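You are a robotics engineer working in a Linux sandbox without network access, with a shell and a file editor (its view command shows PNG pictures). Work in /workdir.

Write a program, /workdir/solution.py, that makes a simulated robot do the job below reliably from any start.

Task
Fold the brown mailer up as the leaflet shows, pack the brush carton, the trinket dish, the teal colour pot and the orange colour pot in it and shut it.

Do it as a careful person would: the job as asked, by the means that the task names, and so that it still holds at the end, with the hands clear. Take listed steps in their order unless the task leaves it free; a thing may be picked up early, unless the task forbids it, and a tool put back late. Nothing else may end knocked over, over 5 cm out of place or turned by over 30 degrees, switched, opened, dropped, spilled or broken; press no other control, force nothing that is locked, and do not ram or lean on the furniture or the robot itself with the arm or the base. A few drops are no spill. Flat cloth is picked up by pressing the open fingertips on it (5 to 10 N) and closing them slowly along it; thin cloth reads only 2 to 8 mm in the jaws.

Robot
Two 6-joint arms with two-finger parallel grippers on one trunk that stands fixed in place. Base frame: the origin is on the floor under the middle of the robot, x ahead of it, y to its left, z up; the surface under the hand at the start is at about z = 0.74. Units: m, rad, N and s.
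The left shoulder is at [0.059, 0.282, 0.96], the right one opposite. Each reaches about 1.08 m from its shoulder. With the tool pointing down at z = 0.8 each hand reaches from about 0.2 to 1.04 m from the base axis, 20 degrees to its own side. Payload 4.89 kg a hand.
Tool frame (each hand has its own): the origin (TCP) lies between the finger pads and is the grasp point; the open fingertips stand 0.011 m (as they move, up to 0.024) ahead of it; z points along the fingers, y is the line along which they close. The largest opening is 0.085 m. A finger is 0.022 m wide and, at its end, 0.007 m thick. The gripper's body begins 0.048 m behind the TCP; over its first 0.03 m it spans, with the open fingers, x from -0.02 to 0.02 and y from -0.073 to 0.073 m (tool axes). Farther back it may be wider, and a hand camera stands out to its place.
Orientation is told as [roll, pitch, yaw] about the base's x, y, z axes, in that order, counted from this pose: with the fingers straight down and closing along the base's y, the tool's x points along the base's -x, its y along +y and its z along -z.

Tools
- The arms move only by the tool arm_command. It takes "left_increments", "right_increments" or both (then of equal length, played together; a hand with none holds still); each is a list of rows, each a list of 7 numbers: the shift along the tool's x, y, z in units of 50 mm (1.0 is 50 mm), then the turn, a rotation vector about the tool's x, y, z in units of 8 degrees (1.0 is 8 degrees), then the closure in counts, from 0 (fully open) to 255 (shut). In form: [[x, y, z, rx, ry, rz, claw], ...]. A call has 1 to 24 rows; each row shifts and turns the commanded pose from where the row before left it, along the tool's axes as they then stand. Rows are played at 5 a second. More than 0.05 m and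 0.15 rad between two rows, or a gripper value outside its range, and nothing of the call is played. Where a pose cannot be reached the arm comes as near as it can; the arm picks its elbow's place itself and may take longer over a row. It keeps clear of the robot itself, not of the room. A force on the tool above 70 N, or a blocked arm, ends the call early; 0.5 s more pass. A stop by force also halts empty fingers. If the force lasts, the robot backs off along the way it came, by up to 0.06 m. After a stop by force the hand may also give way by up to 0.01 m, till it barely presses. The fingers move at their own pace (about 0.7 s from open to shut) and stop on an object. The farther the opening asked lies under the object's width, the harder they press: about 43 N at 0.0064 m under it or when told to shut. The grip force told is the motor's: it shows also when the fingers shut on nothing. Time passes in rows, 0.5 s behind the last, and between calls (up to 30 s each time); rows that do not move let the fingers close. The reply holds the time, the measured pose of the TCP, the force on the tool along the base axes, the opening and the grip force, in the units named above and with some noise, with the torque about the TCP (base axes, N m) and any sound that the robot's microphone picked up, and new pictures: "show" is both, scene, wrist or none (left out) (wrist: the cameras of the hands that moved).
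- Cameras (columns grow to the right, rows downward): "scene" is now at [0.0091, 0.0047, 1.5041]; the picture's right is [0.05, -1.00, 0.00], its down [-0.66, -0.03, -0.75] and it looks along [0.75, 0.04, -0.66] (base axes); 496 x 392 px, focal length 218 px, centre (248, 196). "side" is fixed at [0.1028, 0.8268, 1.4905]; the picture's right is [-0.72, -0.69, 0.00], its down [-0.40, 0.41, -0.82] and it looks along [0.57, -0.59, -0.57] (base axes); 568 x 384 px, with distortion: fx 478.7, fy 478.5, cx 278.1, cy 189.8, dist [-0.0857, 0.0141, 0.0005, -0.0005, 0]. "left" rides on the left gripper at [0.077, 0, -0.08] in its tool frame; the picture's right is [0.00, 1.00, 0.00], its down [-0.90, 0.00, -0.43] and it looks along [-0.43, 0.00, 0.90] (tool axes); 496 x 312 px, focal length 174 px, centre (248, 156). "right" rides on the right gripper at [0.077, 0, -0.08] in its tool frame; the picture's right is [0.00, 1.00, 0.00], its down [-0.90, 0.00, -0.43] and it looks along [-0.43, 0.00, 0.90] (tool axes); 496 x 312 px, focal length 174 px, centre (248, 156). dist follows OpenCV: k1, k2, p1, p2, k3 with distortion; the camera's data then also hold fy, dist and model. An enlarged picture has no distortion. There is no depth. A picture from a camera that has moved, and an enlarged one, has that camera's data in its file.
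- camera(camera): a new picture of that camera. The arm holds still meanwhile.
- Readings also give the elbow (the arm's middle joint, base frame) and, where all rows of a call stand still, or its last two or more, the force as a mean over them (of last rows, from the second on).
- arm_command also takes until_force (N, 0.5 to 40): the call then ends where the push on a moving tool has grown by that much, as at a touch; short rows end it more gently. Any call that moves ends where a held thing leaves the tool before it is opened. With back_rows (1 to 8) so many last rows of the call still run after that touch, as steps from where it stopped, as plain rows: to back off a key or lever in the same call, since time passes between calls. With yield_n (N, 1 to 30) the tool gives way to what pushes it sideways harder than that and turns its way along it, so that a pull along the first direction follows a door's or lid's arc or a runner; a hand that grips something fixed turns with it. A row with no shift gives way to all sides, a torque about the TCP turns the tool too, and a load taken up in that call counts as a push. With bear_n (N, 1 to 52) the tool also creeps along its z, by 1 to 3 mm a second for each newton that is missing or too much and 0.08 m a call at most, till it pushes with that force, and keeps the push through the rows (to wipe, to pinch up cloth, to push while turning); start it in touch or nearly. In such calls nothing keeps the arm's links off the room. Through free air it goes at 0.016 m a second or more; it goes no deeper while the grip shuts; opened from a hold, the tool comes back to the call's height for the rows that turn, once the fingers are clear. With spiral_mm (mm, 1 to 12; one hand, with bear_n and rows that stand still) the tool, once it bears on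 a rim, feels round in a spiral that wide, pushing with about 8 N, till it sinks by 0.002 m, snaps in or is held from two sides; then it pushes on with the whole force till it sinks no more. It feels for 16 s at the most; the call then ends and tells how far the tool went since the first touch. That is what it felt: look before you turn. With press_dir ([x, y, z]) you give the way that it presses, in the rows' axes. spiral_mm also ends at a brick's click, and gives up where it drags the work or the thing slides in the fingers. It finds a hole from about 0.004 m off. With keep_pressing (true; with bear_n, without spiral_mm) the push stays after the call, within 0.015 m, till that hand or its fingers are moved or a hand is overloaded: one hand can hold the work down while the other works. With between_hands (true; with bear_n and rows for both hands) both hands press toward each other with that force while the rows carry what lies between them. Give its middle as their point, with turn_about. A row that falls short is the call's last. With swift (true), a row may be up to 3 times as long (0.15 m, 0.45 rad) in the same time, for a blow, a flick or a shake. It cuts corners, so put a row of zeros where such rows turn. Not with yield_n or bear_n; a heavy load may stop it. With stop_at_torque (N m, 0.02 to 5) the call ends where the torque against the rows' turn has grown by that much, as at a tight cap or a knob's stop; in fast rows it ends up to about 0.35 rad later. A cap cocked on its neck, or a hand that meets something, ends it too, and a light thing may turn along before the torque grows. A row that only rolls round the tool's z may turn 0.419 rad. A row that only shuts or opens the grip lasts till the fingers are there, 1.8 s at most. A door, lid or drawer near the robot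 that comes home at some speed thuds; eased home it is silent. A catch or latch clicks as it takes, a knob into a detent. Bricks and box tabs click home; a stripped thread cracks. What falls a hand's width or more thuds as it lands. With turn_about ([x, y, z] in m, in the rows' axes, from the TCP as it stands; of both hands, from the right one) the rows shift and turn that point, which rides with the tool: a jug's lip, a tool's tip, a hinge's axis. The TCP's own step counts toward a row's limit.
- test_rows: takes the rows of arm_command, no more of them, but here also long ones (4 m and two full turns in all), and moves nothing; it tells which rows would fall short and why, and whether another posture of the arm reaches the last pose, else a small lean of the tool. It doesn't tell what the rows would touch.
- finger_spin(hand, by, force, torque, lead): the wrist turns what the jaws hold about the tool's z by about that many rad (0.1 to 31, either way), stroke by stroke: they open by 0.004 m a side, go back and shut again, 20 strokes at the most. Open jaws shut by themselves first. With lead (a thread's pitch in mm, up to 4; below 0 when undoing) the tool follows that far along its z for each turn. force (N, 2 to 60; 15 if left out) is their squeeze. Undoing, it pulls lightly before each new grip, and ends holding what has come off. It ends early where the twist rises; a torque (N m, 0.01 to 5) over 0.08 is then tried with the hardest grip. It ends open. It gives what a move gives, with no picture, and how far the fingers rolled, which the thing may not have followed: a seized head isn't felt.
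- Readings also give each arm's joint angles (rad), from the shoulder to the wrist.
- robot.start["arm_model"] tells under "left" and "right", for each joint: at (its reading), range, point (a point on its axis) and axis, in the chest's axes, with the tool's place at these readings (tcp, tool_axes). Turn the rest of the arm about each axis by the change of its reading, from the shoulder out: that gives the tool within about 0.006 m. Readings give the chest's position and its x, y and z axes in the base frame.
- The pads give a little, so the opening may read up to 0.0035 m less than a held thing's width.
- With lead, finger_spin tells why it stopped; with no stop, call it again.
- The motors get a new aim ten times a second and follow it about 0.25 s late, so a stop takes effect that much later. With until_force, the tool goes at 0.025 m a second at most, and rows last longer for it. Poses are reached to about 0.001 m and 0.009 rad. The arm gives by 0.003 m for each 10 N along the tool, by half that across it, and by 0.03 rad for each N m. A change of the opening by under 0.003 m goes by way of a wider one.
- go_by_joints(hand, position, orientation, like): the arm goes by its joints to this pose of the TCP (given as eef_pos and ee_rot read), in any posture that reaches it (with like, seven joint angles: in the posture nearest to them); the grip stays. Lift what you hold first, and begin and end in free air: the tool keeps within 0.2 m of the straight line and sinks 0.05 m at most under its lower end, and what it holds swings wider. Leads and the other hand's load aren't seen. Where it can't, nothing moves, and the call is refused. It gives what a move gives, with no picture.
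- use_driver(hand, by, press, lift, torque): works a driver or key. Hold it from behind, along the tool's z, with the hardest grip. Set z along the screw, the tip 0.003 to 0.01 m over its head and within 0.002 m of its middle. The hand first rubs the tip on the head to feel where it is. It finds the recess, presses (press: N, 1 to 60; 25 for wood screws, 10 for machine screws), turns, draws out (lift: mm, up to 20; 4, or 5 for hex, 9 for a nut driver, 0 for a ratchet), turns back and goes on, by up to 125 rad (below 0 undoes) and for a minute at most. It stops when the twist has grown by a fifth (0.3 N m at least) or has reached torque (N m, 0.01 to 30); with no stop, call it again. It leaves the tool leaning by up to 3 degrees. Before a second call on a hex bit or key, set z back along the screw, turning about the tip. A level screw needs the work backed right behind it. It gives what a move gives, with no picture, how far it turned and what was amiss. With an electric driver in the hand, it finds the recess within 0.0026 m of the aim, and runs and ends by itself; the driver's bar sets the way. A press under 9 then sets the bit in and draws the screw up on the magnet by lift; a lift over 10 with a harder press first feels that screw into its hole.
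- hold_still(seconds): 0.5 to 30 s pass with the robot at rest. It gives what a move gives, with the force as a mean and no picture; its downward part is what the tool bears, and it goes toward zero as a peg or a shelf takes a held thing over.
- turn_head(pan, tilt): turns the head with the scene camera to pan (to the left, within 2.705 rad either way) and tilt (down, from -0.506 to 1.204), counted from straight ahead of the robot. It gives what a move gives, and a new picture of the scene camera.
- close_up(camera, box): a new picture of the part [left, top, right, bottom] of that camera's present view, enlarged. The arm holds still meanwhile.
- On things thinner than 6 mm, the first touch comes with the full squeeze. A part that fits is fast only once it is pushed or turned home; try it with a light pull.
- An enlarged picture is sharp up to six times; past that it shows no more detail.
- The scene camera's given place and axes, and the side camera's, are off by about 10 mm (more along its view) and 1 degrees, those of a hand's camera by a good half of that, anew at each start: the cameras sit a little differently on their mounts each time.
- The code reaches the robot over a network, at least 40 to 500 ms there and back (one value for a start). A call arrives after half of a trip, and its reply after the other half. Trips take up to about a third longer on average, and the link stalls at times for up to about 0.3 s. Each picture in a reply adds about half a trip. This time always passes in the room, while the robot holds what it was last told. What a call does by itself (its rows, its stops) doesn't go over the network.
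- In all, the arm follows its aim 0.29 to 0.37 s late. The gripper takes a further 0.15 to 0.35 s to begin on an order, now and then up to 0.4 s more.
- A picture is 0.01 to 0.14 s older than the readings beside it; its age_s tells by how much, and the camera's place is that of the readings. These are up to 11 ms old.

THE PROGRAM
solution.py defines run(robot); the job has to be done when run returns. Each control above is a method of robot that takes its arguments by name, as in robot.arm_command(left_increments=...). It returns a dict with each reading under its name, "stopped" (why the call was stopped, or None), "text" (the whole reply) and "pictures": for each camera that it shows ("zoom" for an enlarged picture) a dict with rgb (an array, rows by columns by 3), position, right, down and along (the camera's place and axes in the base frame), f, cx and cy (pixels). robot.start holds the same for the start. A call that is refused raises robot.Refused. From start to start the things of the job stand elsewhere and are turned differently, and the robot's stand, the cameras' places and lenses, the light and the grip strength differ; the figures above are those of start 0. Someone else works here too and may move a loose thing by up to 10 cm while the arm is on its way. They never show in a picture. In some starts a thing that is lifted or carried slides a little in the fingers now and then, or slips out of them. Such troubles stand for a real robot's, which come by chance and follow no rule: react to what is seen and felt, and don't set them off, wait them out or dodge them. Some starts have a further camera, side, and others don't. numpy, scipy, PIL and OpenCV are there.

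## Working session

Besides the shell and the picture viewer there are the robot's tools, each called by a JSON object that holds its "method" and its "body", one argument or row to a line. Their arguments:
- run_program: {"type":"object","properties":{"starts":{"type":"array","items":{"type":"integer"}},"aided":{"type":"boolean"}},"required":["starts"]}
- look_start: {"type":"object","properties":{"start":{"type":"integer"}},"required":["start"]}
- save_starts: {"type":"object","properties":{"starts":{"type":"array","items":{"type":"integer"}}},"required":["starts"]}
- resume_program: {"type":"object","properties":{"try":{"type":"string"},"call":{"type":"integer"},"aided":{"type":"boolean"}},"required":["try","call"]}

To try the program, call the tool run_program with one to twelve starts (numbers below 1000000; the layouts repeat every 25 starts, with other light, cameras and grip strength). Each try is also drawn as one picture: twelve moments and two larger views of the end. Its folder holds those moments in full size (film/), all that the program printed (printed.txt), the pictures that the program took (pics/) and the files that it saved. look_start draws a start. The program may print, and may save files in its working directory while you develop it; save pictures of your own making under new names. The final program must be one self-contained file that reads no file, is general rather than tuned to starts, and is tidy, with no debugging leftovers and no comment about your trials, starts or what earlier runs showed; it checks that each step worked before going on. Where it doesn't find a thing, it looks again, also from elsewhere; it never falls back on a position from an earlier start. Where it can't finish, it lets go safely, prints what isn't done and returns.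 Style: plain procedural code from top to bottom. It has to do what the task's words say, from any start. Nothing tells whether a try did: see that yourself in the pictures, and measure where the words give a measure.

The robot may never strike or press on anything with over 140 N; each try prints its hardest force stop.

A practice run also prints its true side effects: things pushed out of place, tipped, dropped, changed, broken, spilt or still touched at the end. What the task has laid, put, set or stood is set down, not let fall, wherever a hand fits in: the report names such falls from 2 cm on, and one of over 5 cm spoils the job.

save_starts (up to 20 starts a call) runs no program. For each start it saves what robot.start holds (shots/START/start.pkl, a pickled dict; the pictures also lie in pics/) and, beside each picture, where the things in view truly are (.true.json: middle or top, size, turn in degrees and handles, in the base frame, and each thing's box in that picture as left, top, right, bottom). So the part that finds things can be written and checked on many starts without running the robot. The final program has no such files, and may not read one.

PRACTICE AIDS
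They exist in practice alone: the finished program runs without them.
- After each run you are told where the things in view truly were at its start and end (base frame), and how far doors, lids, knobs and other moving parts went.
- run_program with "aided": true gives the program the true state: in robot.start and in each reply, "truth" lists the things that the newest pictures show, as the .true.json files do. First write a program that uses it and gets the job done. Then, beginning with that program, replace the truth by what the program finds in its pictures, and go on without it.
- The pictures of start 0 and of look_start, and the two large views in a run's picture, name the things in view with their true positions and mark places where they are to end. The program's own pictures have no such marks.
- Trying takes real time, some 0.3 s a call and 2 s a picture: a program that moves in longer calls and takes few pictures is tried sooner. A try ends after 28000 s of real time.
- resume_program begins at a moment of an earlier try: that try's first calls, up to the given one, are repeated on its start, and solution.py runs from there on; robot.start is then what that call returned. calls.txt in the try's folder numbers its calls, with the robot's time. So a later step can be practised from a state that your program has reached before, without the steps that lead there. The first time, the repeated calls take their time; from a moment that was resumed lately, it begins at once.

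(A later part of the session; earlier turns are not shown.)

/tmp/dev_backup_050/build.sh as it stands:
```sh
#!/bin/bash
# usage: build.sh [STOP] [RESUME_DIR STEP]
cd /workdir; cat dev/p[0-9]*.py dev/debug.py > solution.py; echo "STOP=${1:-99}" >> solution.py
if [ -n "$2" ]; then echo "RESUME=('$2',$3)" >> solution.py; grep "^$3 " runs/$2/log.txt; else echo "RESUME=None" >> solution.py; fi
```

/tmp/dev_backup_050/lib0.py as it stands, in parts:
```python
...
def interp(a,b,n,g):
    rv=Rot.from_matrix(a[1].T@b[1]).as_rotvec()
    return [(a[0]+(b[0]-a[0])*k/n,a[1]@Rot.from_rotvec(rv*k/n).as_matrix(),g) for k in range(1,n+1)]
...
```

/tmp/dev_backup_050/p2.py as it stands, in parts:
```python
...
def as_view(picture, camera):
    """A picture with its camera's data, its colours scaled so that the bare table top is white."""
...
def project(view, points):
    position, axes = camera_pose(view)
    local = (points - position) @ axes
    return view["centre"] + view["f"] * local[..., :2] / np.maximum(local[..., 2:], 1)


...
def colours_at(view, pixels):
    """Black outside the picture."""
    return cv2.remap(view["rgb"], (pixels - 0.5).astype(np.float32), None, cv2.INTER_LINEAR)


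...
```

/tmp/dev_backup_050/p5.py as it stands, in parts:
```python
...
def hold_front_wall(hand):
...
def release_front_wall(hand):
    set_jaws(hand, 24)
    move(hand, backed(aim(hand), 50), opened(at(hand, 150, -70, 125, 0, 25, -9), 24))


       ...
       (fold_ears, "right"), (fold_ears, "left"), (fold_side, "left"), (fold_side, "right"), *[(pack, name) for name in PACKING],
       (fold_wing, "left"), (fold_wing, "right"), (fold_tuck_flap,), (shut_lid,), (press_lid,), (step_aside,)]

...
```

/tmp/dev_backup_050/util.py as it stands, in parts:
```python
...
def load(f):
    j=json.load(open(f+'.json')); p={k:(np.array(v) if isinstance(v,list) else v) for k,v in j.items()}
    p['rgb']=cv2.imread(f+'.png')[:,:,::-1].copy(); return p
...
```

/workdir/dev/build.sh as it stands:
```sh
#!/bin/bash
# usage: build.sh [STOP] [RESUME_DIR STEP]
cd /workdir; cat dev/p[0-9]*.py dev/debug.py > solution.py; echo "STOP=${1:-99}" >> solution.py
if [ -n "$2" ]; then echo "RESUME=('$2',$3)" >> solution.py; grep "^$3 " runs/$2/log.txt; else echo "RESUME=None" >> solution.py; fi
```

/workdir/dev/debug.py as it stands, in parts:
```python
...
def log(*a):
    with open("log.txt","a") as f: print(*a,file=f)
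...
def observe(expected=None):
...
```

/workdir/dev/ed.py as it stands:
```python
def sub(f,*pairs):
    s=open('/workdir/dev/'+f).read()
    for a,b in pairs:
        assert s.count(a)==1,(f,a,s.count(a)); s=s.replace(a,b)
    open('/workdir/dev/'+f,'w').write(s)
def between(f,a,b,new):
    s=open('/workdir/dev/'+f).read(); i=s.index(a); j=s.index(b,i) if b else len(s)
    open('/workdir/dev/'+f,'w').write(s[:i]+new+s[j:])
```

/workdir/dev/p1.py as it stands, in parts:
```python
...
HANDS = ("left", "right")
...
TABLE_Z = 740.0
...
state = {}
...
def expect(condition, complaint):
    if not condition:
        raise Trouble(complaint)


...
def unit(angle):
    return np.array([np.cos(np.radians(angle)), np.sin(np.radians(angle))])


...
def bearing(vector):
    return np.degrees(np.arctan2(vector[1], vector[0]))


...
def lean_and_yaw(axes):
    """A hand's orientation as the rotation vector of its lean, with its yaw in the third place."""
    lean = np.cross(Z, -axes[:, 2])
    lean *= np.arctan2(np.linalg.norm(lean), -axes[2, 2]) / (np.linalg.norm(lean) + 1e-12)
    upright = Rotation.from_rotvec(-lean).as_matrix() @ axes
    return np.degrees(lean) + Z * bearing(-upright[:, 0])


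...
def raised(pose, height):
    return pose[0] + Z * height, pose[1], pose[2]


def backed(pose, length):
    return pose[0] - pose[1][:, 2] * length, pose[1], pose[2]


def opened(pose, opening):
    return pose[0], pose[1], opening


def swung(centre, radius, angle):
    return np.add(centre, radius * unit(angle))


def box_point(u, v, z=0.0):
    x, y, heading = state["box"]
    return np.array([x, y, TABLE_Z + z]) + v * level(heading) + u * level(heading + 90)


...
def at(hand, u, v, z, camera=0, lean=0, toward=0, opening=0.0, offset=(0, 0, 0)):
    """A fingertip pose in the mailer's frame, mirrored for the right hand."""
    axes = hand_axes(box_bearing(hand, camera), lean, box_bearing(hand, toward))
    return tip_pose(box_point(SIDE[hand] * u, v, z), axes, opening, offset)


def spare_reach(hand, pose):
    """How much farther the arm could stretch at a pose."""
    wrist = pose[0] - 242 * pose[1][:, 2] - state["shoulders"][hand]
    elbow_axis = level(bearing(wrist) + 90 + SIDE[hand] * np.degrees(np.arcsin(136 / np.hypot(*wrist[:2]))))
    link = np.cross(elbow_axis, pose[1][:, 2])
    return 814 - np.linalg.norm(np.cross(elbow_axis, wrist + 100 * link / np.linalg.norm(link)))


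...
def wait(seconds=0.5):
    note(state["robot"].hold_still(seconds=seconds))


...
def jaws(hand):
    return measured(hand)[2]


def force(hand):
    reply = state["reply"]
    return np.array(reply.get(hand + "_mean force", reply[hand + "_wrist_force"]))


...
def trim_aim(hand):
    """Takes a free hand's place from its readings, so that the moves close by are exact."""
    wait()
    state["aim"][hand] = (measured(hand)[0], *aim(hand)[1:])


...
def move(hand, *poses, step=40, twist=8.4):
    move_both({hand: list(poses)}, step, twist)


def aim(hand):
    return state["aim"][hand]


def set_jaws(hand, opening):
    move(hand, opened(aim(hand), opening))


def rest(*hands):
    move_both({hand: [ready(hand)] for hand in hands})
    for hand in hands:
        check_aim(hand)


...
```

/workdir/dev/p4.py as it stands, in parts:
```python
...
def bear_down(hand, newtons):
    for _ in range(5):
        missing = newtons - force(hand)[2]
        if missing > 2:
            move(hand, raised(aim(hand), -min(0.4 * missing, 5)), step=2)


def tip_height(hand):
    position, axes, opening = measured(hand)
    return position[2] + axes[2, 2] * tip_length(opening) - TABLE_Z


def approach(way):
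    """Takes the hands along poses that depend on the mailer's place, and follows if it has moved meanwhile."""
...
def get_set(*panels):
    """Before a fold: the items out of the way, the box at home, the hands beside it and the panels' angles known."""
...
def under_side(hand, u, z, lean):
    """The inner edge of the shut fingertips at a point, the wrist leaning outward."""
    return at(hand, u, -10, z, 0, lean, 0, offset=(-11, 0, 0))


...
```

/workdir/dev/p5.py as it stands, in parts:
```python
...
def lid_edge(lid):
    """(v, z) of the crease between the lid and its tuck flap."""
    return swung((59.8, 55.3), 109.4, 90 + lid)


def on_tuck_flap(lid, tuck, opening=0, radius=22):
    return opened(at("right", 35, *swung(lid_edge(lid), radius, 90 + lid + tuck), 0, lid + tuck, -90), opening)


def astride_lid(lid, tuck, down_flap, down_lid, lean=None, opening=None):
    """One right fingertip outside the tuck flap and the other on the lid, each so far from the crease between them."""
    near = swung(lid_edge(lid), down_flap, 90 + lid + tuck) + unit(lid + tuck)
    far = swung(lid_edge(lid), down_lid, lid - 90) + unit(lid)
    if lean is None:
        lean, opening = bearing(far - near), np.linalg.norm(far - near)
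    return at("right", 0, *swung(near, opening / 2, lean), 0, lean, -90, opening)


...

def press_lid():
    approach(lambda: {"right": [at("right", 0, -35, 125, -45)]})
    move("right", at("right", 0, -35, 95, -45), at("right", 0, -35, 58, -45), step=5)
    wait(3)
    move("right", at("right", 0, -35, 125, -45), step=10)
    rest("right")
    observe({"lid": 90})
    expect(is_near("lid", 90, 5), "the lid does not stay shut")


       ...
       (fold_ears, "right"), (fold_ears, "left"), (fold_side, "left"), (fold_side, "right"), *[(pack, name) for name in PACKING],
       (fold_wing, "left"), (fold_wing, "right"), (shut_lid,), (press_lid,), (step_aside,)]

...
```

```bash
cd /workdir; grep -v "MM" runs/063_start11/log.txt | sed -e 's/  */ /g' | cut -c1-150; cat runs/063_start11/aim.txt
```

```text
16 shut_lid #525 t0
 o51 #533 make_room s0.87 [705.3 -31. 0.3] e[ 0.3 -0. 0.3]
 o52 #537 get_set s0.79 [705.2 -30.9 0.1] e[-0.1 0.5 -0.1] lid=-2
 o53 #541 approach s0.82 [705.3 -30.9 0.1] e[ 0.3 0.6 -0. ] (fw 86)
 o54 #562 approach s0.00 [704.1 -31. 1.5] e[ 0.2 -0.1 0.4] (fw 86)
 pin_sid:1388 #565 l box[-0.2 0.1 -0.4] R d[-2. -3.1 0.4] f[-0.4 0.2 0.9] w40.1/40 L f[-0.1 0.2 1.1] lw=97 tf=57 fw=86 lid=1 rw=96
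 trim left [-2.4 -1.2 1.1] [-2.3 -1.1 1.3]
 pin_sid:1390 #569 l box[-0.1 0. -0.4] R d[-2.3 -3.2 0.7] f[ 0.3 -0.3 0.3] w40.1/40 L f[-2.8 1.4 12.8] lw=97 tf=57 fw=86 lid=1 bw=85
 lower_l:1397 #572 r box[-0.2 0.1 -0.4] R d[-2.4 -2.5 0.6] f[-0.1 0.2 0.9] w70.0/70 L f[ 0.1 0.3 12.7] tf=57 lw=97 lid=1 fw=86 rw=96
 lower_l:1400 #575 r box[-0.2 0.1 -0.4] R d[-2. -2.6 0.7] f[0.6 0.2 0.9] w70.0/70 L f[ 0. 0.7 13. ] tf=72 lw=97 lid=3 rw=96 fw=86
 lower_l:1400 #578 r box[-0.2 0.1 -0.4] R d[-2.1 -2.9 0.8] f[0.9 0.2 1.7] w70.0/70 L f[ 0. 0.4 12.8] tf=87 lw=97 lid=8 rw=96 fw=86
 lower_l:1400 #581 r box[-0.2 0.1 -0.4] R d[-2.1 -3. 0.5] f[ 0.2 -0.5 0. ] w65.6/65 L f[ 0.5 0.8 12.1] tf=57 lid=4 lw=97 rw=96 fw=86
 lower_l:1400 #584 r box[-0.2 0.1 -0.4] R d[-1.1 -2.4 7.5] f[ 1.2 -0.8 12.6] w64.9/60 L f[ 0. 0.2 12. ] tf=47 lw=97 lid=20 rw=96 fw=86
 lower_l:1400 #587 r box[-0.2 0.1 -0.4] R d[-1.7 -2.2 9.2] f[-3.7 -2.6 17.9] w67.3/53 L f[ 1.1 1.5 11.8] tf=24 lw=97 lid=34 rw=96
 lower_l:1400 #590 r box[-0.2 0.1 -0.4] R d[-3.6 -2.3 6.3] f[-4.6 1. 11.4] w67.3/50 L f[ 0.7 1.2 11.6] tf=15 lw=97 lid=51 rw=96 fw=86
 lower_l:1400 #593 r box[ 1.1 -0.4 0.1] R d[-3.5 -3. 5. ] f[-7.5 -3.1 8.9] w65.0/46 L f[ 1.4 1.6 12.2] tf=16 lw=97 lid=60 fw=86 rw=96
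 lower_l:1400 #596 r box[1.9 0. 0.4] R d[-5. -3.2 4. ] f[-5.5 -3.5 5.9] w63.7/44 L f[ 1.6 1. 11.9] tf=7 lw=97 lid=68 fw=86 rw=96
 !! #597 lower_lid:1400 stopped in row 1 (right hand): the held thing left the tool; the commanded pose is now the measured one
 lower_l:1400 #600 r box[11.8 1.4 4.2] R d[ 0. 0. -0.3] f[-2. -0.5 1.4] w42.4/42 L f[3.5 2. 9.9] tf=-34 lw=97 lid=79 fw=86 rw=96
 lower_l:1400 #603 r box[11.4 1.3 4. ] R d[ 0.4 0.1 -0.4] f[-0.2 -0.4 1.9] w38.8/39 L f[ 3.5 1.5 10.1] tf=-41 lw=97 lid=84 fw=86 rw=96
 lower_l:1401 #606 r box[11.2 1.4 4.3] R d[ 0.6 0.2 -0.5] f[-0.4 -0.5 1.2] w60.7/60 L f[ 3.2 1.6 11.2] tf=-14 lw=97 lid=77 fw=86 rw=96
 lower_l:1402 #609 r box[10.9 1.4 4.2] R d[ 0.4 0.7 -0.1] f[ 0.3 0.1 -0.1] w60.7/60 L f[ 2.4 2.5 11.2] lw=97 lid=50 fw=86 tf=-6 bw=84
 o55 #614 shut_lid s0.62 [715.3 -29.5 5.4] e[ 0.3 0.5 -0.4] lid=43
 XX #614 the tuck flap has not gone in [0.1, 0.0] [0. 0.7 0.5] [ 0.2 -0.2 0.2]
 TT the tuck flap has not gone in
end 987.0
534 l 1016 -1.0 -1.2 1.3
534 r 1017 -1.7 -3.2 -0.1
611 l 0 0.5 -0.2 -0.3
611 r 0 0.7 0.2 0.1
```

```bash
cd /workdir && python3 - <<'E'
import sys; sys.path.insert(0,'dev')
from ed import *
between('p5.py','def astride_lid(','def press_lid():','''def pulling_lid(lid, down, lean, opening, gap=0):
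    """The far right fingertip on the back of the lid, so far down from its edge."""
    far = swung(lid_edge(lid), down, lid - 90) + unit(lid) * (1 + gap)
    return at("right", 0, *swung(far, -opening / 2, lean), 0, lean, -90, opening)


def astride_lid(lid, tuck, down_flap, down_lid):
    """One right fingertip outside the tuck flap and the other on the lid, each so far from the crease between them."""
    span = down_lid * unit(lid - 90) + unit(lid) - down_flap * unit(90 + lid + tuck) - unit(lid + tuck)
    return pulling_lid(lid, down_lid, bearing(span), np.linalg.norm(span))


def fold_tuck_flap():
    get_set("lid")
    hold_front_wall("left")
    above = at("right", 170, 20, 260, 0, 10, 0)
    move("right", above, at("right", 35, 50, 270, opening=40), on_tuck_flap(-4, 4, 40, 85), on_tuck_flap(-4, 4, 40))
    set_jaws("right", 0)
    expect(1 < jaws("right") < 6, "the fingers have missed the tuck flap")
    move("right", *[on_tuck_flap(np.interp(angle, [0, 105], [-4, -14]), angle) for angle in np.linspace(5, 105, 15)])
    wait(1)
    move("right", *[on_tuck_flap(np.interp(angle, [55, 105], [-4, -14]), angle) for angle in np.linspace(98, 57, 7)])
    set_jaws("right", 40)
    move("right", on_tuck_flap(-4, 57, 40, 80), above)
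    release_front_wall("left")
    rest(*HANDS)
    observe({"tuck flap": 55, "lid": 0})
    expect(state["folds"]["tuck flap"] > 35, "the tuck flap has not turned in")


def pin_side_wall(hand):
    """Pins the box by the top of a side wall, beside the lid's way."""
    approach(lambda: {hand: [under_side(hand, 150, 100, 20)]})
    move(hand, under_side(hand, 88, 66, 20), step=15)
    trim_aim(hand)
    move(hand, under_side(hand, 88, 58, 20), under_side(hand, 87, 51, 20), step=2)
    bear_down(hand, 25)
    expect(15 < force(hand)[2] and tip_height(hand) > 46, "the box is not held down")


def shut_lid():
    """One finger pulls the lid down; half way the other takes the tuck flap and keeps it turned in till it is behind the front wall."""
    get_set("lid")
    pin_side_wall("left")
    lid = state["folds"]["lid"]
    start = pulling_lid(lid, 22, 0, 75, 12)
    above = raised(start, TABLE_Z + 240 - start[0][2]), at("right", 170, 0, 230, -45, opening=75)
    move("right", *above[::-1], raised(start, 50))
    trim_aim("right")
    move("right", start, step=15)
    move("right", *[pulling_lid(angle, *np.interp(angle, [20, 48], [22, 16]) * (1, 0) + (0, np.interp(angle, [10, 40], [0, -15])), 72)
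                    for angle in np.linspace(min(lid, 40), 48, 7)], pulling_lid(48, 16, -15, 48), step=10)
    for stage in ((50, 78, 32, 28), (53, 96, 31, 40), (60, 100, 29, 39), (66, 100, 27, 38), (71, 98, 24, 36), (76, 96, 19, 34)):
        move("right", astride_lid(*stage), step=8)
    set_jaws("right", 70)
    move("right", opened(at("right", 0, -50, 200), 70), above[1])
    move("left", backed(aim("left"), 60))
    rest(*HANDS)
    observe({"lid": 76, "tuck flap": 90})
    expect(state["folds"]["lid"] > 66, "the tuck flap has not gone in")


''')
sub('p5.py',('''pulling_lid(angle, *np.interp(angle, [20, 48], [22, 16]) * (1, 0) + (0, np.interp(angle, [10, 40], [0, -15])), 72)''','''pulling_lid(angle, np.interp(angle, [20, 48], [22, 16]), np.interp(angle, [10, 40], [0, -15]), 72)'''),("(shut_lid,), (press_lid,)","(fold_tuck_flap,), (shut_lid,), (press_lid,)"))
E
cat > dev/t30.py <<'E'
import pickle,glob
exec("".join(open(f).read() for f in sorted(glob.glob('/workdir/dev/p[0-9]*.py'))))
s=pickle.load(open('/workdir/runs/061_start11/state16.pkl','rb'))[0]; state.update(s)
for box in ((714,45,0),(714,-45,0),(657,0,0)):
    state['box']=np.array(box,float); print(box)
    for p in [at("right",170,0,230,-45,opening=75),raised(pulling_lid(-5,22,0,75,12),80),pulling_lid(-5,22,0,75,12),pulling_lid(25,21,-7,72),pulling_lid(40,17,-15,72),pulling_lid(48,16,-15,48),pulling_lid(48,16,-22,48)]+[astride_lid(*s) for s in ((50,78,32,28),(53,96,31,40),(60,100,29,39),(66,100,27,38),(71,98,24,36),(76,96,19,34))]:
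        print(f"{spare_reach('right',p):.0f}/{lean_and_yaw(p[1])[1]:.0f}/{p[2]:.0f}",end=' ')
    print(spare_reach('left',under_side('left',88,58,20)))
E
python3 dev/t30.py; for s in 6 12 13 14 15 16 17; do python3 -c "
import pickle; s=pickle.load(open('/workdir/runs/061_start$s/state16.pkl','rb'))[0]; print($s,s['shoulders']['right'],s['home'])"; done
```

```text
(714, 45, 0)
154/0/75 43/0/75 66/0/75 83/7/72 69/15/72 68/15/48 38/22/48 136/-2/48 138/-3/49 170/-10/46 190/-15/44 202/-18/42 203/-17/39 251.76171047233333
(714, -45, 0)
183/0/75 87/0/75 112/0/75 129/7/72 114/15/72 113/15/48 82/22/48 186/-2/48 188/-3/49 222/-10/46 244/-15/44 257/-18/42 258/-17/39 221.54731772759544
(657, 0, 0)
219/0/75 112/0/75 137/0/75 154/7/72 140/15/72 139/15/48 109/22/48 208/-2/48 210/-3/49 243/-10/46 263/-15/44 275/-18/42 276/-17/39 292.05214773198793
6 [  60.2 -419.9  960.1] [706. -40.   0.]
12 [  59.8 -419.9  960.1] [658.   0.   0.]
13 [  59.7 -420.1  959.9] [658.   0.   0.]
14 [  60.  -420.   960.1] [658.  30.   0.]
15 [  60.1 -420.1  959.9] [658. -40.   0.]
16 [  59.8 -420.1  960. ] [658. -40.   0.]
17 [  59.9 -419.8  959.9] [658.   0.   0.]
```

```bash
cd /workdir && python3 - <<'E'
import sys; sys.path.insert(0,'dev')
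from ed import *
sub('p5.py',('''np.interp(angle, [20, 48], [22, 16]), np.interp(angle, [10, 40], [0, -15]), 72)
                    for angle in np.linspace(min(lid, 40), 48, 7)], pulling_lid(48, 16, -15, 48), step=10)''','''20, np.interp(angle, [10, 40], [0, -20]), 72) for angle in np.linspace(min(lid, 40), 48, 7)], step=10)
    move("right", pulling_lid(48, 20, -20, 50), step=4)'''),("start = pulling_lid(lid, 22, 0, 75, 12)","start = pulling_lid(lid, 20, np.interp(lid, [10, 40], [0, -20]), 75, 12)"),
('''    get_set("lid")
    pin_side_wall("left")''','''    rest(*HANDS)
    observe({"lid": state["folds"]["lid"]})
    pin_side_wall("left")'''),('''raised(start, 50))
    trim_aim("right")''','''raised(start, 50))
    trim_aim("right")'''))
E
dev/build.sh 19 061_start11 16 | head -1; echo "MAXFAIL=0; LIDWATCH=('shut_lid','pin_side_wall'); SPLIT=('shut_lid',)" >> solution.py
```

```text
16 shut_lid #525 t890
```

{"method": "resume_program", "body": {
  "try": "061_start11",
  "call": 525,
  "aided": true
}}

```text
start 11: the program ran to its end; ended at 1044 s after 142 calls; force stops 0; side effects: none; picture: runs/064_start11/film.png
truly, at the start (base frame, m): brown mailer middle [0.8, 0.021, 0.741], turned 144.0 degrees; brush carton middle [0.977, 0.278, 0.749], turned -171.0 degrees; brown mailer inside top [0.797, 0.018, 0.742], turned 144.0 degrees; trinket dish middle [0.871, 0.229, 0.75], turned -143.0 degrees; colour pot middle [0.865, -0.387, 0.75], turned 134.0 degrees; colour pot middle [0.893, -0.287, 0.75], turned -119.0 degrees; brown mailer tuck flap middle [0.656, -0.176, 0.741], turned to -0.0 degrees (shut 90.0, open 0.0); brown mailer right lid wing middle [0.619, -0.053, 0.741], turned to 0.0 degrees (shut 90.0, open 0.0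); brown mailer lid middle [0.703, -0.112, 0.741], turned to -0.0 degrees (shut 90.0, open 0.0); letter a block middle [0.73, 0.605, 0.76], turned -94.0 degrees; brown mailer left lid wing middle [0.785, -0.174, 0.741], turned to 0.0 degrees (shut 90.0, open 0.0); letter h block middle [0.73, 0.555, 0.76], turned -87.0 degrees; letter e block middle [0.73, 0.505, 0.76], turned -93.0 degrees; brown mailer right back ear middle [0.661, 0.022, 0.741], turned to 0.0 degrees (shut 90.0, open 0.0)
truly, at the end (base frame, m): brown mailer middle [0.706, -0.031, 0.741], turned -89.0 degrees; trinket dish middle [0.694, -0.015, 0.752], turned -144.0 degrees; colour pot middle [0.686, -0.083, 0.752], turned -116.0 degrees; brown mailer right wall top middle [0.707, -0.12, 0.795], turned to 87.7 degrees (shut 90.0, open 0.0); brown mailer left wall top middle [0.705, 0.058, 0.795], turned to 87.2 degrees (shut 90.0, open 0.0); brown mailer right outer wall middle [0.707, -0.122, 0.768], turned to 89.5 degrees (shut 90.0, open 0.0); brown mailer left outer wall middle [0.705, 0.06, 0.768], turned to 89.5 degrees (shut 90.0, open 0.0); brown mailer right front ear middle [0.674, -0.12, 0.768], turned to 89.5 degrees (shut 90.0, open 0.0); brown mailer right lid wing middle [0.705, -0.112, 0.776], turned to 95.8 degrees (shut 90.0, open 0.0); brown mailer left lid wing middle [0.703, 0.049, 0.776], turned to 97.2 degrees (shut 90.0, open 0.0); brown mailer right inner wall middle [0.707, -0.117, 0.769], turned to 91.5 degrees (shut 90.0, open 0.0); brown mailer left inner wall middle [0.705, 0.055, 0.769], turned to 92.0 degrees (shut 90.0, open 0.0); brown mailer lid middle [0.706, -0.031, 0.796], turned to 88.0 degrees (shut 90.0, open 0.0); brown mailer tuck flap middle [0.652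, -0.032, 0.772], turned to 91.2 degrees (shut 90.0, open 0.0); brown mailer front wall middle [0.648, -0.032, 0.768], turned to 86.1 degrees (shut 90.0, open 0.0); brown mailer back wall middle [0.762, -0.03, 0.768], turned to 91.4 degrees (shut 90.0, open 0.0)
truly, parts that move: brown mailer tuck flap turns from 90 (shut) to 0 (open) degrees: -0 at the start, -0 to 106.9 on the way, 91.2 at the end; brown mailer right lid wing turns from 90 (shut) to 0 (open) degrees: 0 at the start, 0 to 95.9 on the way, 95.8 at the end; brown mailer lid turns from 90 (shut) to 0 (open) degrees: -0 at the start, -8.4 to 88 on the way, 88 at the end; brown mailer left lid wing turns from 90 (shut) to 0 (open) degrees: 0 at the start, 0 to 97.4 on the way, 97.2 at the end; brown mailer right back ear turns from 90 (shut) to 0 (open) degrees: 0 at the start, 0 to 89.5 on the way, 89.5 at the end; brown mailer left wall top turns from 90 (shut) to 0 (open) degrees: 87 at the start, 87 to 87.2 on the way, 87.2 at the end; brown mailer right wall top turns from 90 (shut) to 0 (open) degrees: 88 at the start, 87.7 to 88 on the way, 87.7 at the end; brown mailer left outer wall turns from 90 (shut) to 0 (open) degrees: 89.5 at the start, 89.5 to 90.5 on the way, 89.5 at the end
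```

```bash
cd /workdir; cat > dev/lt.sh <<'E'
grep -v "MM" /workdir/runs/$1/log.txt | sed -e 's/  */ /g' -e 's/ [lr]w=9.//g' -e 's/ [fb]w=8.//g' | cut -c1-150
E
sh dev/lt.sh 064_start11
```

```text
16 fold_tuck_flap #525 t0
 o51 #532 make_room s0.93 [705.3 -31.1 0.3] e[ 0.3 -0.1 0.3]
 o52 #536 get_set s0.84 [705. -31. 0.2] e[-0.4 0.4 -0.1] lid=-2
 o53 #540 approach s0.83 [705.2 -31.1 0.2] e[0.1 0.4 0.1] (fw 86)
 o54 #555 fold_tuck_fl s0.83 [705.1 -30.2 1.2] e[0.4 0.1 0.2] tf=55 lid=2
17 shut_lid #555 t936
 o55 #559 shut_lid s0.82 [704.7 -29.9 1. ] e[-0. 0.4 0.1] lid=2
 o56 #563 approach s0.88 [704.6 -30.1 1.1] e[-0.3 0.3 -0.1]
 pin_sid:1397 #566 l box[ 0.3 -0.1 0. ] R d[-2.3 -2.3 1.2] f[0. 0.1 0.1] w0.1/0 L f[ 0.2 0. -0.4] lid=1 tf=56
 trim left [-0.7 -1.4 0.5] [-0.7 -1.2 0.6]
 pin_sid:1399 #570 l box[ 0.3 -0.1 0. ] R d[-2.5 -2.3 1.4] f[-0.4 0.6 0.4] w0.1/0 L f[-2.9 0.4 10.8] lid=1 tf=56
 shut_li:1412 #575 r box[ 0.3 -0.1 0. ] R d[-2.7 -2.9 0.5] f[ 0.3 0.1 -0.4] w75.7/75 L f[-5.2 0.2 23.6] lid=1 tf=56
 shut_li:1412 #578 r box[ 0.3 -0.1 0. ] R d[-3.5 -2. 0.7] f[-0.7 0.1 0.7] w75.7/75 L f[-3.4 -0.2 23.2] tf=56 lid=1
 shut_li:1412 #581 r box[ 0.4 -0.2 -0.3] R d[-3. -2.1 2. ] f[ 0.1 0.6 -0.8] w75.7/75 L f[-4.5 -0.5 23.2] tf=56 lid=1
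 trim right [-3. -2.1 2. ] [-2.7 -2.3 1.5]
 shut_li:1414 #585 r box[ 0.4 -0.2 -0.3] R d[-0.8 0.1 -1.5] f[0.1 1. 0. ] w75.7/75 L f[-2.8 0.5 23. ] tf=56 lid=1
 shut_li:1415 #588 r box[ 0.4 -0.2 -0.3] R d[-0.1 -0.5 -1. ] f[ 1. -0.3 0.6] w73.0/72 L f[-3.3 0.3 23.3] tf=56 lid=6
 shut_li:1415 #591 r box[ 0.4 -0.6 -0.4] R d[ 0. 0.3 -0.5] f[ 0.2 -0.6 0.7] w73.0/72 L f[-2.3 0.4 21.9] tf=56 lid=13
 shut_li:1415 #594 r box[ 0.4 -0.6 -0.4] R d[-0.7 -0.3 -0.7] f[ 1.8 -0.6 1.1] w73.0/72 L f[-2.7 -0.3 22.2] tf=56 lid=16
 shut_li:1415 #597 r box[ 0.4 -0.6 -0.4] R d[-0.1 -0.6 -0.1] f[0.8 1.1 0.9] w73.0/72 L f[-2.3 1.1 23.2] tf=56 lid=20
 shut_li:1415 #600 r box[ 0.4 -0.6 -0.4] R d[-0.6 -0.8 -0.5] f[ 1.2 -0.8 0.8] w73.0/72 L f[-3. 1.2 23.1] tf=56 lid=28
 shut_li:1415 #603 r box[ 0.4 -0.6 -0.4] R d[-0.6 -0.7 -1. ] f[1.1 0.5 0.3] w73.0/72 L f[-2.6 0.6 22.9] tf=56 lid=36
 shut_li:1415 #606 r box[ 0.4 -0.6 -0.4] R d[-0. -0.3 -0.8] f[1.4 0.7 0.4] w73.0/72 L f[-2.2 1. 22.9] tf=56 lid=44
 shut_li:1416 #609 r box[ 0.4 -0.6 -0.4] R d[-0.2 -1. -1.1] f[ 0.6 -0.1 0.8] w49.9/50 L f[-0.8 0.7 22.7] tf=56 lid=45
 shut_li:1418 #612 r box[ 0.4 -0.6 -0.4] R d[-0.3 -0.5 -0.7] f[-1.2 1.3 1.3] w48.6/48 L f[-0.6 1.4 21.5] tf=84 lid=47
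 shut_li:1418 #615 r box[ 1.2 -0.5 -0.1] R d[-0.4 -0.4 0.1] f[-1.5 -1.2 2.4] w49.6/49 L f[-0.5 0.6 21.5] tf=102 lid=50
 shut_li:1418 #618 r box[ 1.4 -0.6 -0.4] R d[-0. -0.6 -0.8] f[ 0.6 -0.4 1.2] w48.3/46 L f[-1.2 0.5 22.7] tf=106 lid=56
 shut_li:1418 #621 r box[ 1.4 -0.6 -0.4] R d[-0.3 -0.5 -0.9] f[-3.1 -0.6 2.9] w45.6/44 L f[-1. 0.7 21.3] tf=106 lid=63
 shut_li:1418 #624 r box[ 1.4 -0.6 -0.4] R d[ 0.6 -0.1 -1.6] f[0.1 0.1 0.7] w43.7/42 L f[-0.3 1.5 21.8] tf=106 lid=68
 !! #625 shut_lid:1418 stopped in row 1 (right hand): the held thing left the tool; the commanded pose is now the measured one
 shut_li:1418 #628 r box[ 1.5 -0.9 -0.2] R d[-1.2 -0.4 0.4] f[-1.7 1.3 0.8] w38.8/39 L f[-3.5 2.6 25.3] tf=102 lid=73
 shut_li:1419 #631 r box[ 1.5 -0.9 -0.2] R d[-0.3 -0.4 0.6] f[-0.2 0.1 0.1] w70.8/70 L f[-3.5 1.8 24.4] tf=99 lid=73
 shut_li:1420 #634 r box[ 1.5 -0.8 -0.2] R d[-0.9 0.9 2.1] f[ 0.2 0.1 -0.2] w70.8/70 L f[-1.8 0.9 24.2] lid=73 tf=99 bw=91
 shut_li:1420 #637 r box[ 1.5 -0.8 -0.2] R d[-0.6 -0. 1.1] f[-1.1 -0.2 0. ] w75.2/75 L f[-0.7 2.7 22.8] lid=72 tf=99 bw=91
 shut_li:1421 #640 l box[ 1.5 -0.8 -0.2] R d[0.1 0.2 1. ] f[0.9 0.5 0.1] w75.2/75 L f[ 0.4 0.4 -0.6] lid=72 tf=99 bw=91
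 o57 #644 shut_lid s0.67 [706.1 -30.8 0.7] e[ 0.1 0.2 -0. ] lid=79 tf=85
18 press_lid #644 t1019
 o58 #654 approach s0.59 [705.8 -31. 0.7] e[-0.2 -0. -0.3] (lid 72) (tf 99) (fw 86) (bw 91)
 o59 #667 press_lid s0.59 [706.1 -30.8 0.6] e[ 0.1 0.2 -0.1] lid=91/88
19 step_aside #667 t1040
end 1039.5
```

```bash
cd /workdir && python3 - <<'E'
import sys; sys.path.insert(0,'dev')
from ed import *
sub('p5.py',('observe({"lid": 76, "tuck flap": 90})','observe({"back wall": 90, "lid": 74})'),('''    move("right", at("right", 0, -35, 95, -45), at("right", 0, -35, 58, -45), step=5)''','''    trim_aim("right")
    move("right", at("right", 0, -35, 95, -45), at("right", 0, -35, 56, -45), step=5)'''),('''    rest(*HANDS)
    observe({"back wall": 90, "lid": 74})''','''    rest(*HANDS)
    state["folds"]["tuck flap"] = 92
    observe({"back wall": 90, "lid": 74})'''))
E
python3 - <<'E'
import glob,json,re,numpy as np,cv2
ims=[]
for s in (6,12,14,15,16,17):
    fs=[]
    for f in sorted(glob.glob(f'/workdir/runs/061_start{s}/pics/*_left.json')):
        j=json.load(open(f)); p=j['position']
        if 0.98<p[2]<1.005 and j['along'][2]<-0.6 and abs(p[1])<0.09 and p[0]<0.7: fs.append(f)
    print(s,[f[-13:-10] for f in fs])
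    im=cv2.imread(fs[-1][:-4]+'png'); ims.append(im)
cv2.imwrite('/workdir/view/m.png',np.vstack([np.hstack(ims[:3]),np.hstack(ims[3:])]))
E
```

```text
6 ['020', '546', '573']
12 ['020', '473', '500']
14 ['501']
15 ['469', '496']
16 ['020', '455', '482']
17 ['613', '640']
```

View /workdir/view/m.png

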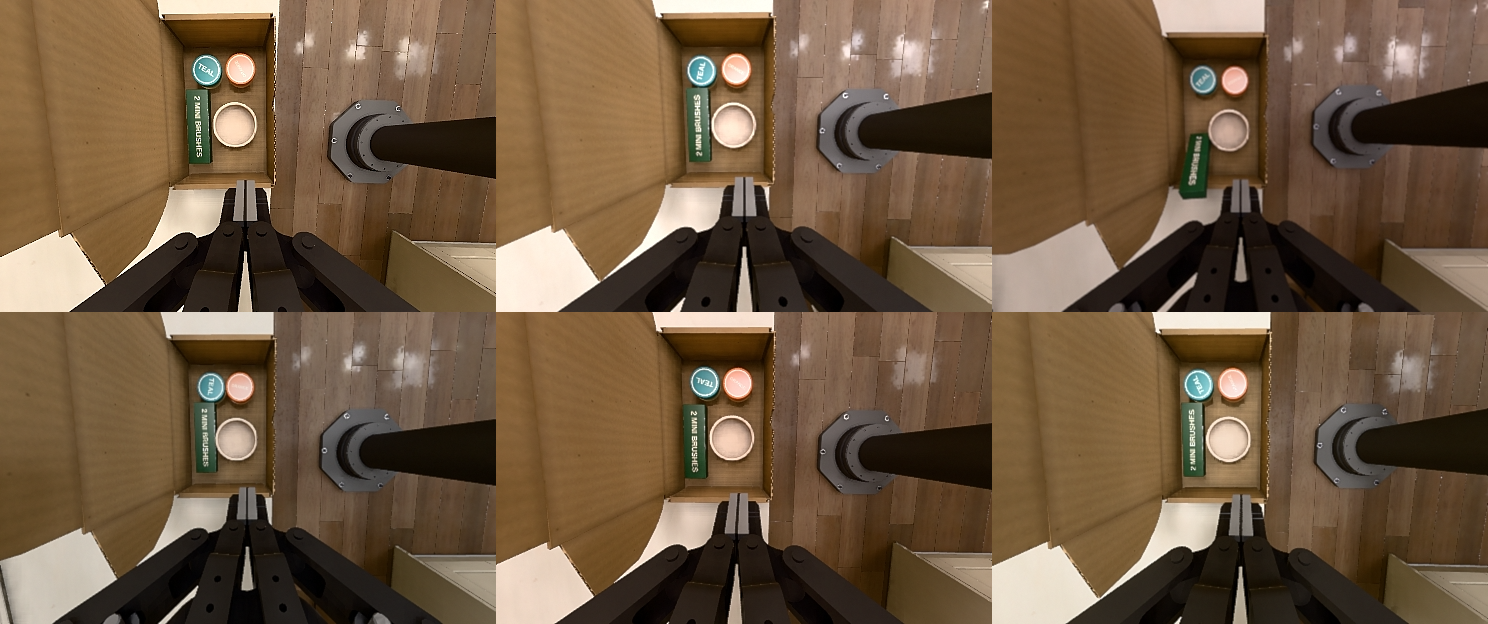

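```bash
cd /workdir && cat > dev/t31.py <<'E'
import pickle,glob,json,re
exec("".join(open(f).read() for f in sorted(glob.glob('/workdir/dev/p[0-9]*.py'))))
def load(f,cam):
    j=json.load(open(f)); j['rgb']=cv2.imread(f[:-4]+'png')[...,::-1]; return as_view(j,cam)
for d in sorted(glob.glob('/workdir/runs/061_*')+glob.glob('/workdir/runs/052_*')):
    try: state.update(pickle.load(open(d+'/state14.pkl','rb'))[0])
    except FileNotFoundError: continue
    l=[l for l in open(d+'/log.txt') if l.startswith('  in')][-1]
    T=[(n,np.array(v.split(),float)) for n,v in re.findall(r'(\w\w)\[(.*?)\]',l)]
    fs=[]
    for f in sorted(glob.glob(d+'/pics/*_left.json')):
        j=json.load(open(f)); p=j['position']
        if 0.98<p[2]<1.005 and j['along'][2]<-0.6 and abs(p[1])<0.1 and p[0]<0.7: fs.append(f)
    v=load(fs[-1],'left'); out=d[-11:]
    def stats(u,vv,r,z=15):
        P=np.array([[box_point(u+a,vv+b,z) for a in range(-r,r+1) for b in range(-r,r+1) if a*a+b*b<=r*r]])
        h=cv2.cvtColor(colours_at(v,project(v,P)),cv2.COLOR_RGB2HSV)[0]; q=np.percentile(h,[15,85],axis=0)
        return f"h{q[0,0]:.0f}-{q[1,0]:.0f} s{q[0,1]*100:.0f}-{q[1,1]*100:.0f} v{q[0,2]*100:.0f}-{q[1,2]*100:.0f}"
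    for n,p in T:
        if n=='td': out+=' | dish '+stats(*p[:2],26)
        if n=='cp' and p[1]<0: out+=' | or '+stats(*p[:2],16)
    out+=' | card '+stats(65,-25,14,2)+' , '+stats(-78,0,8,2)
    print(out)
E
python3 dev/t31.py
```

```text
052_start10 | dish h18-22 s9-14 v78-102 | or h7-27 s13-40 v99-106 | card h33-34 s40-44 v55-60 , h32-36 s52-80 v25-44
/052_start2 | dish h18-23 s9-14 v80-102 | or h7-353 s8-28 v103-107 | card h33-34 s37-40 v57-61 , h28-35 s46-79 v24-45
/052_start3 | dish h19-24 s9-14 v75-104 | or h9-343 s4-27 v103-104 | card h33-34 s36-39 v57-64 , h32-36 s55-82 v21-38
/052_start4 | dish h17-22 s9-14 v77-105 | or h8-351 s7-25 v108-113 | card h34-35 s41-45 v52-58 , h30-37 s55-82 v24-44
/052_start9 | dish h18-23 s8-15 v99-115 | or h263-344 s4-9 v126-131 | card h33-34 s37-39 v70-76 , h33-36 s43-71 v39-65
061_start11 | dish h18-33 s6-17 v77-100 | or h14-245 s3-18 v99-105 | card h32-33 s40-44 v58-64 , h29-35 s62-92 v22-41
061_start12 | dish h15-28 s6-15 v79-100 | or h12-299 s3-28 v98-101 | card h32-33 s43-47 v52-57 , h31-34 s51-70 v30-47
061_start13 | dish h18-24 s10-14 v76-105 | or h7-353 s8-30 v107-112 | card h34-35 s42-46 v52-57 , h34-38 s52-71 v28-40
061_start14 | dish h19-24 s11-17 v73-103 | or h3-356 s10-23 v122-128 | card h34-36 s48-54 v49-54 , h34-37 s63-89 v23-37
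061_start15 | dish h18-23 s10-15 v75-105 | or h5-355 s9-26 v110-115 | card h33-35 s41-46 v50-57 , h34-36 s49-78 v25-40
061_start16 | dish h19-23 s10-16 v71-102 | or h14-349 s4-23 v103-107 | card h34-35 s41-45 v51-58 , h33-36 s60-91 v20-36
061_start17 | dish h18-24 s8-15 v81-103 | or h6-348 s5-20 v103-106 | card h33-35 s36-38 v62-67 , h35-38 s50-88 v24-44
/061_start6 | dish h19-26 s9-14 v78-102 | or h10-337 s3-21 v100-104 | card h34-35 s39-42 v56-61 , h34-36 s55-85 v23-38
```

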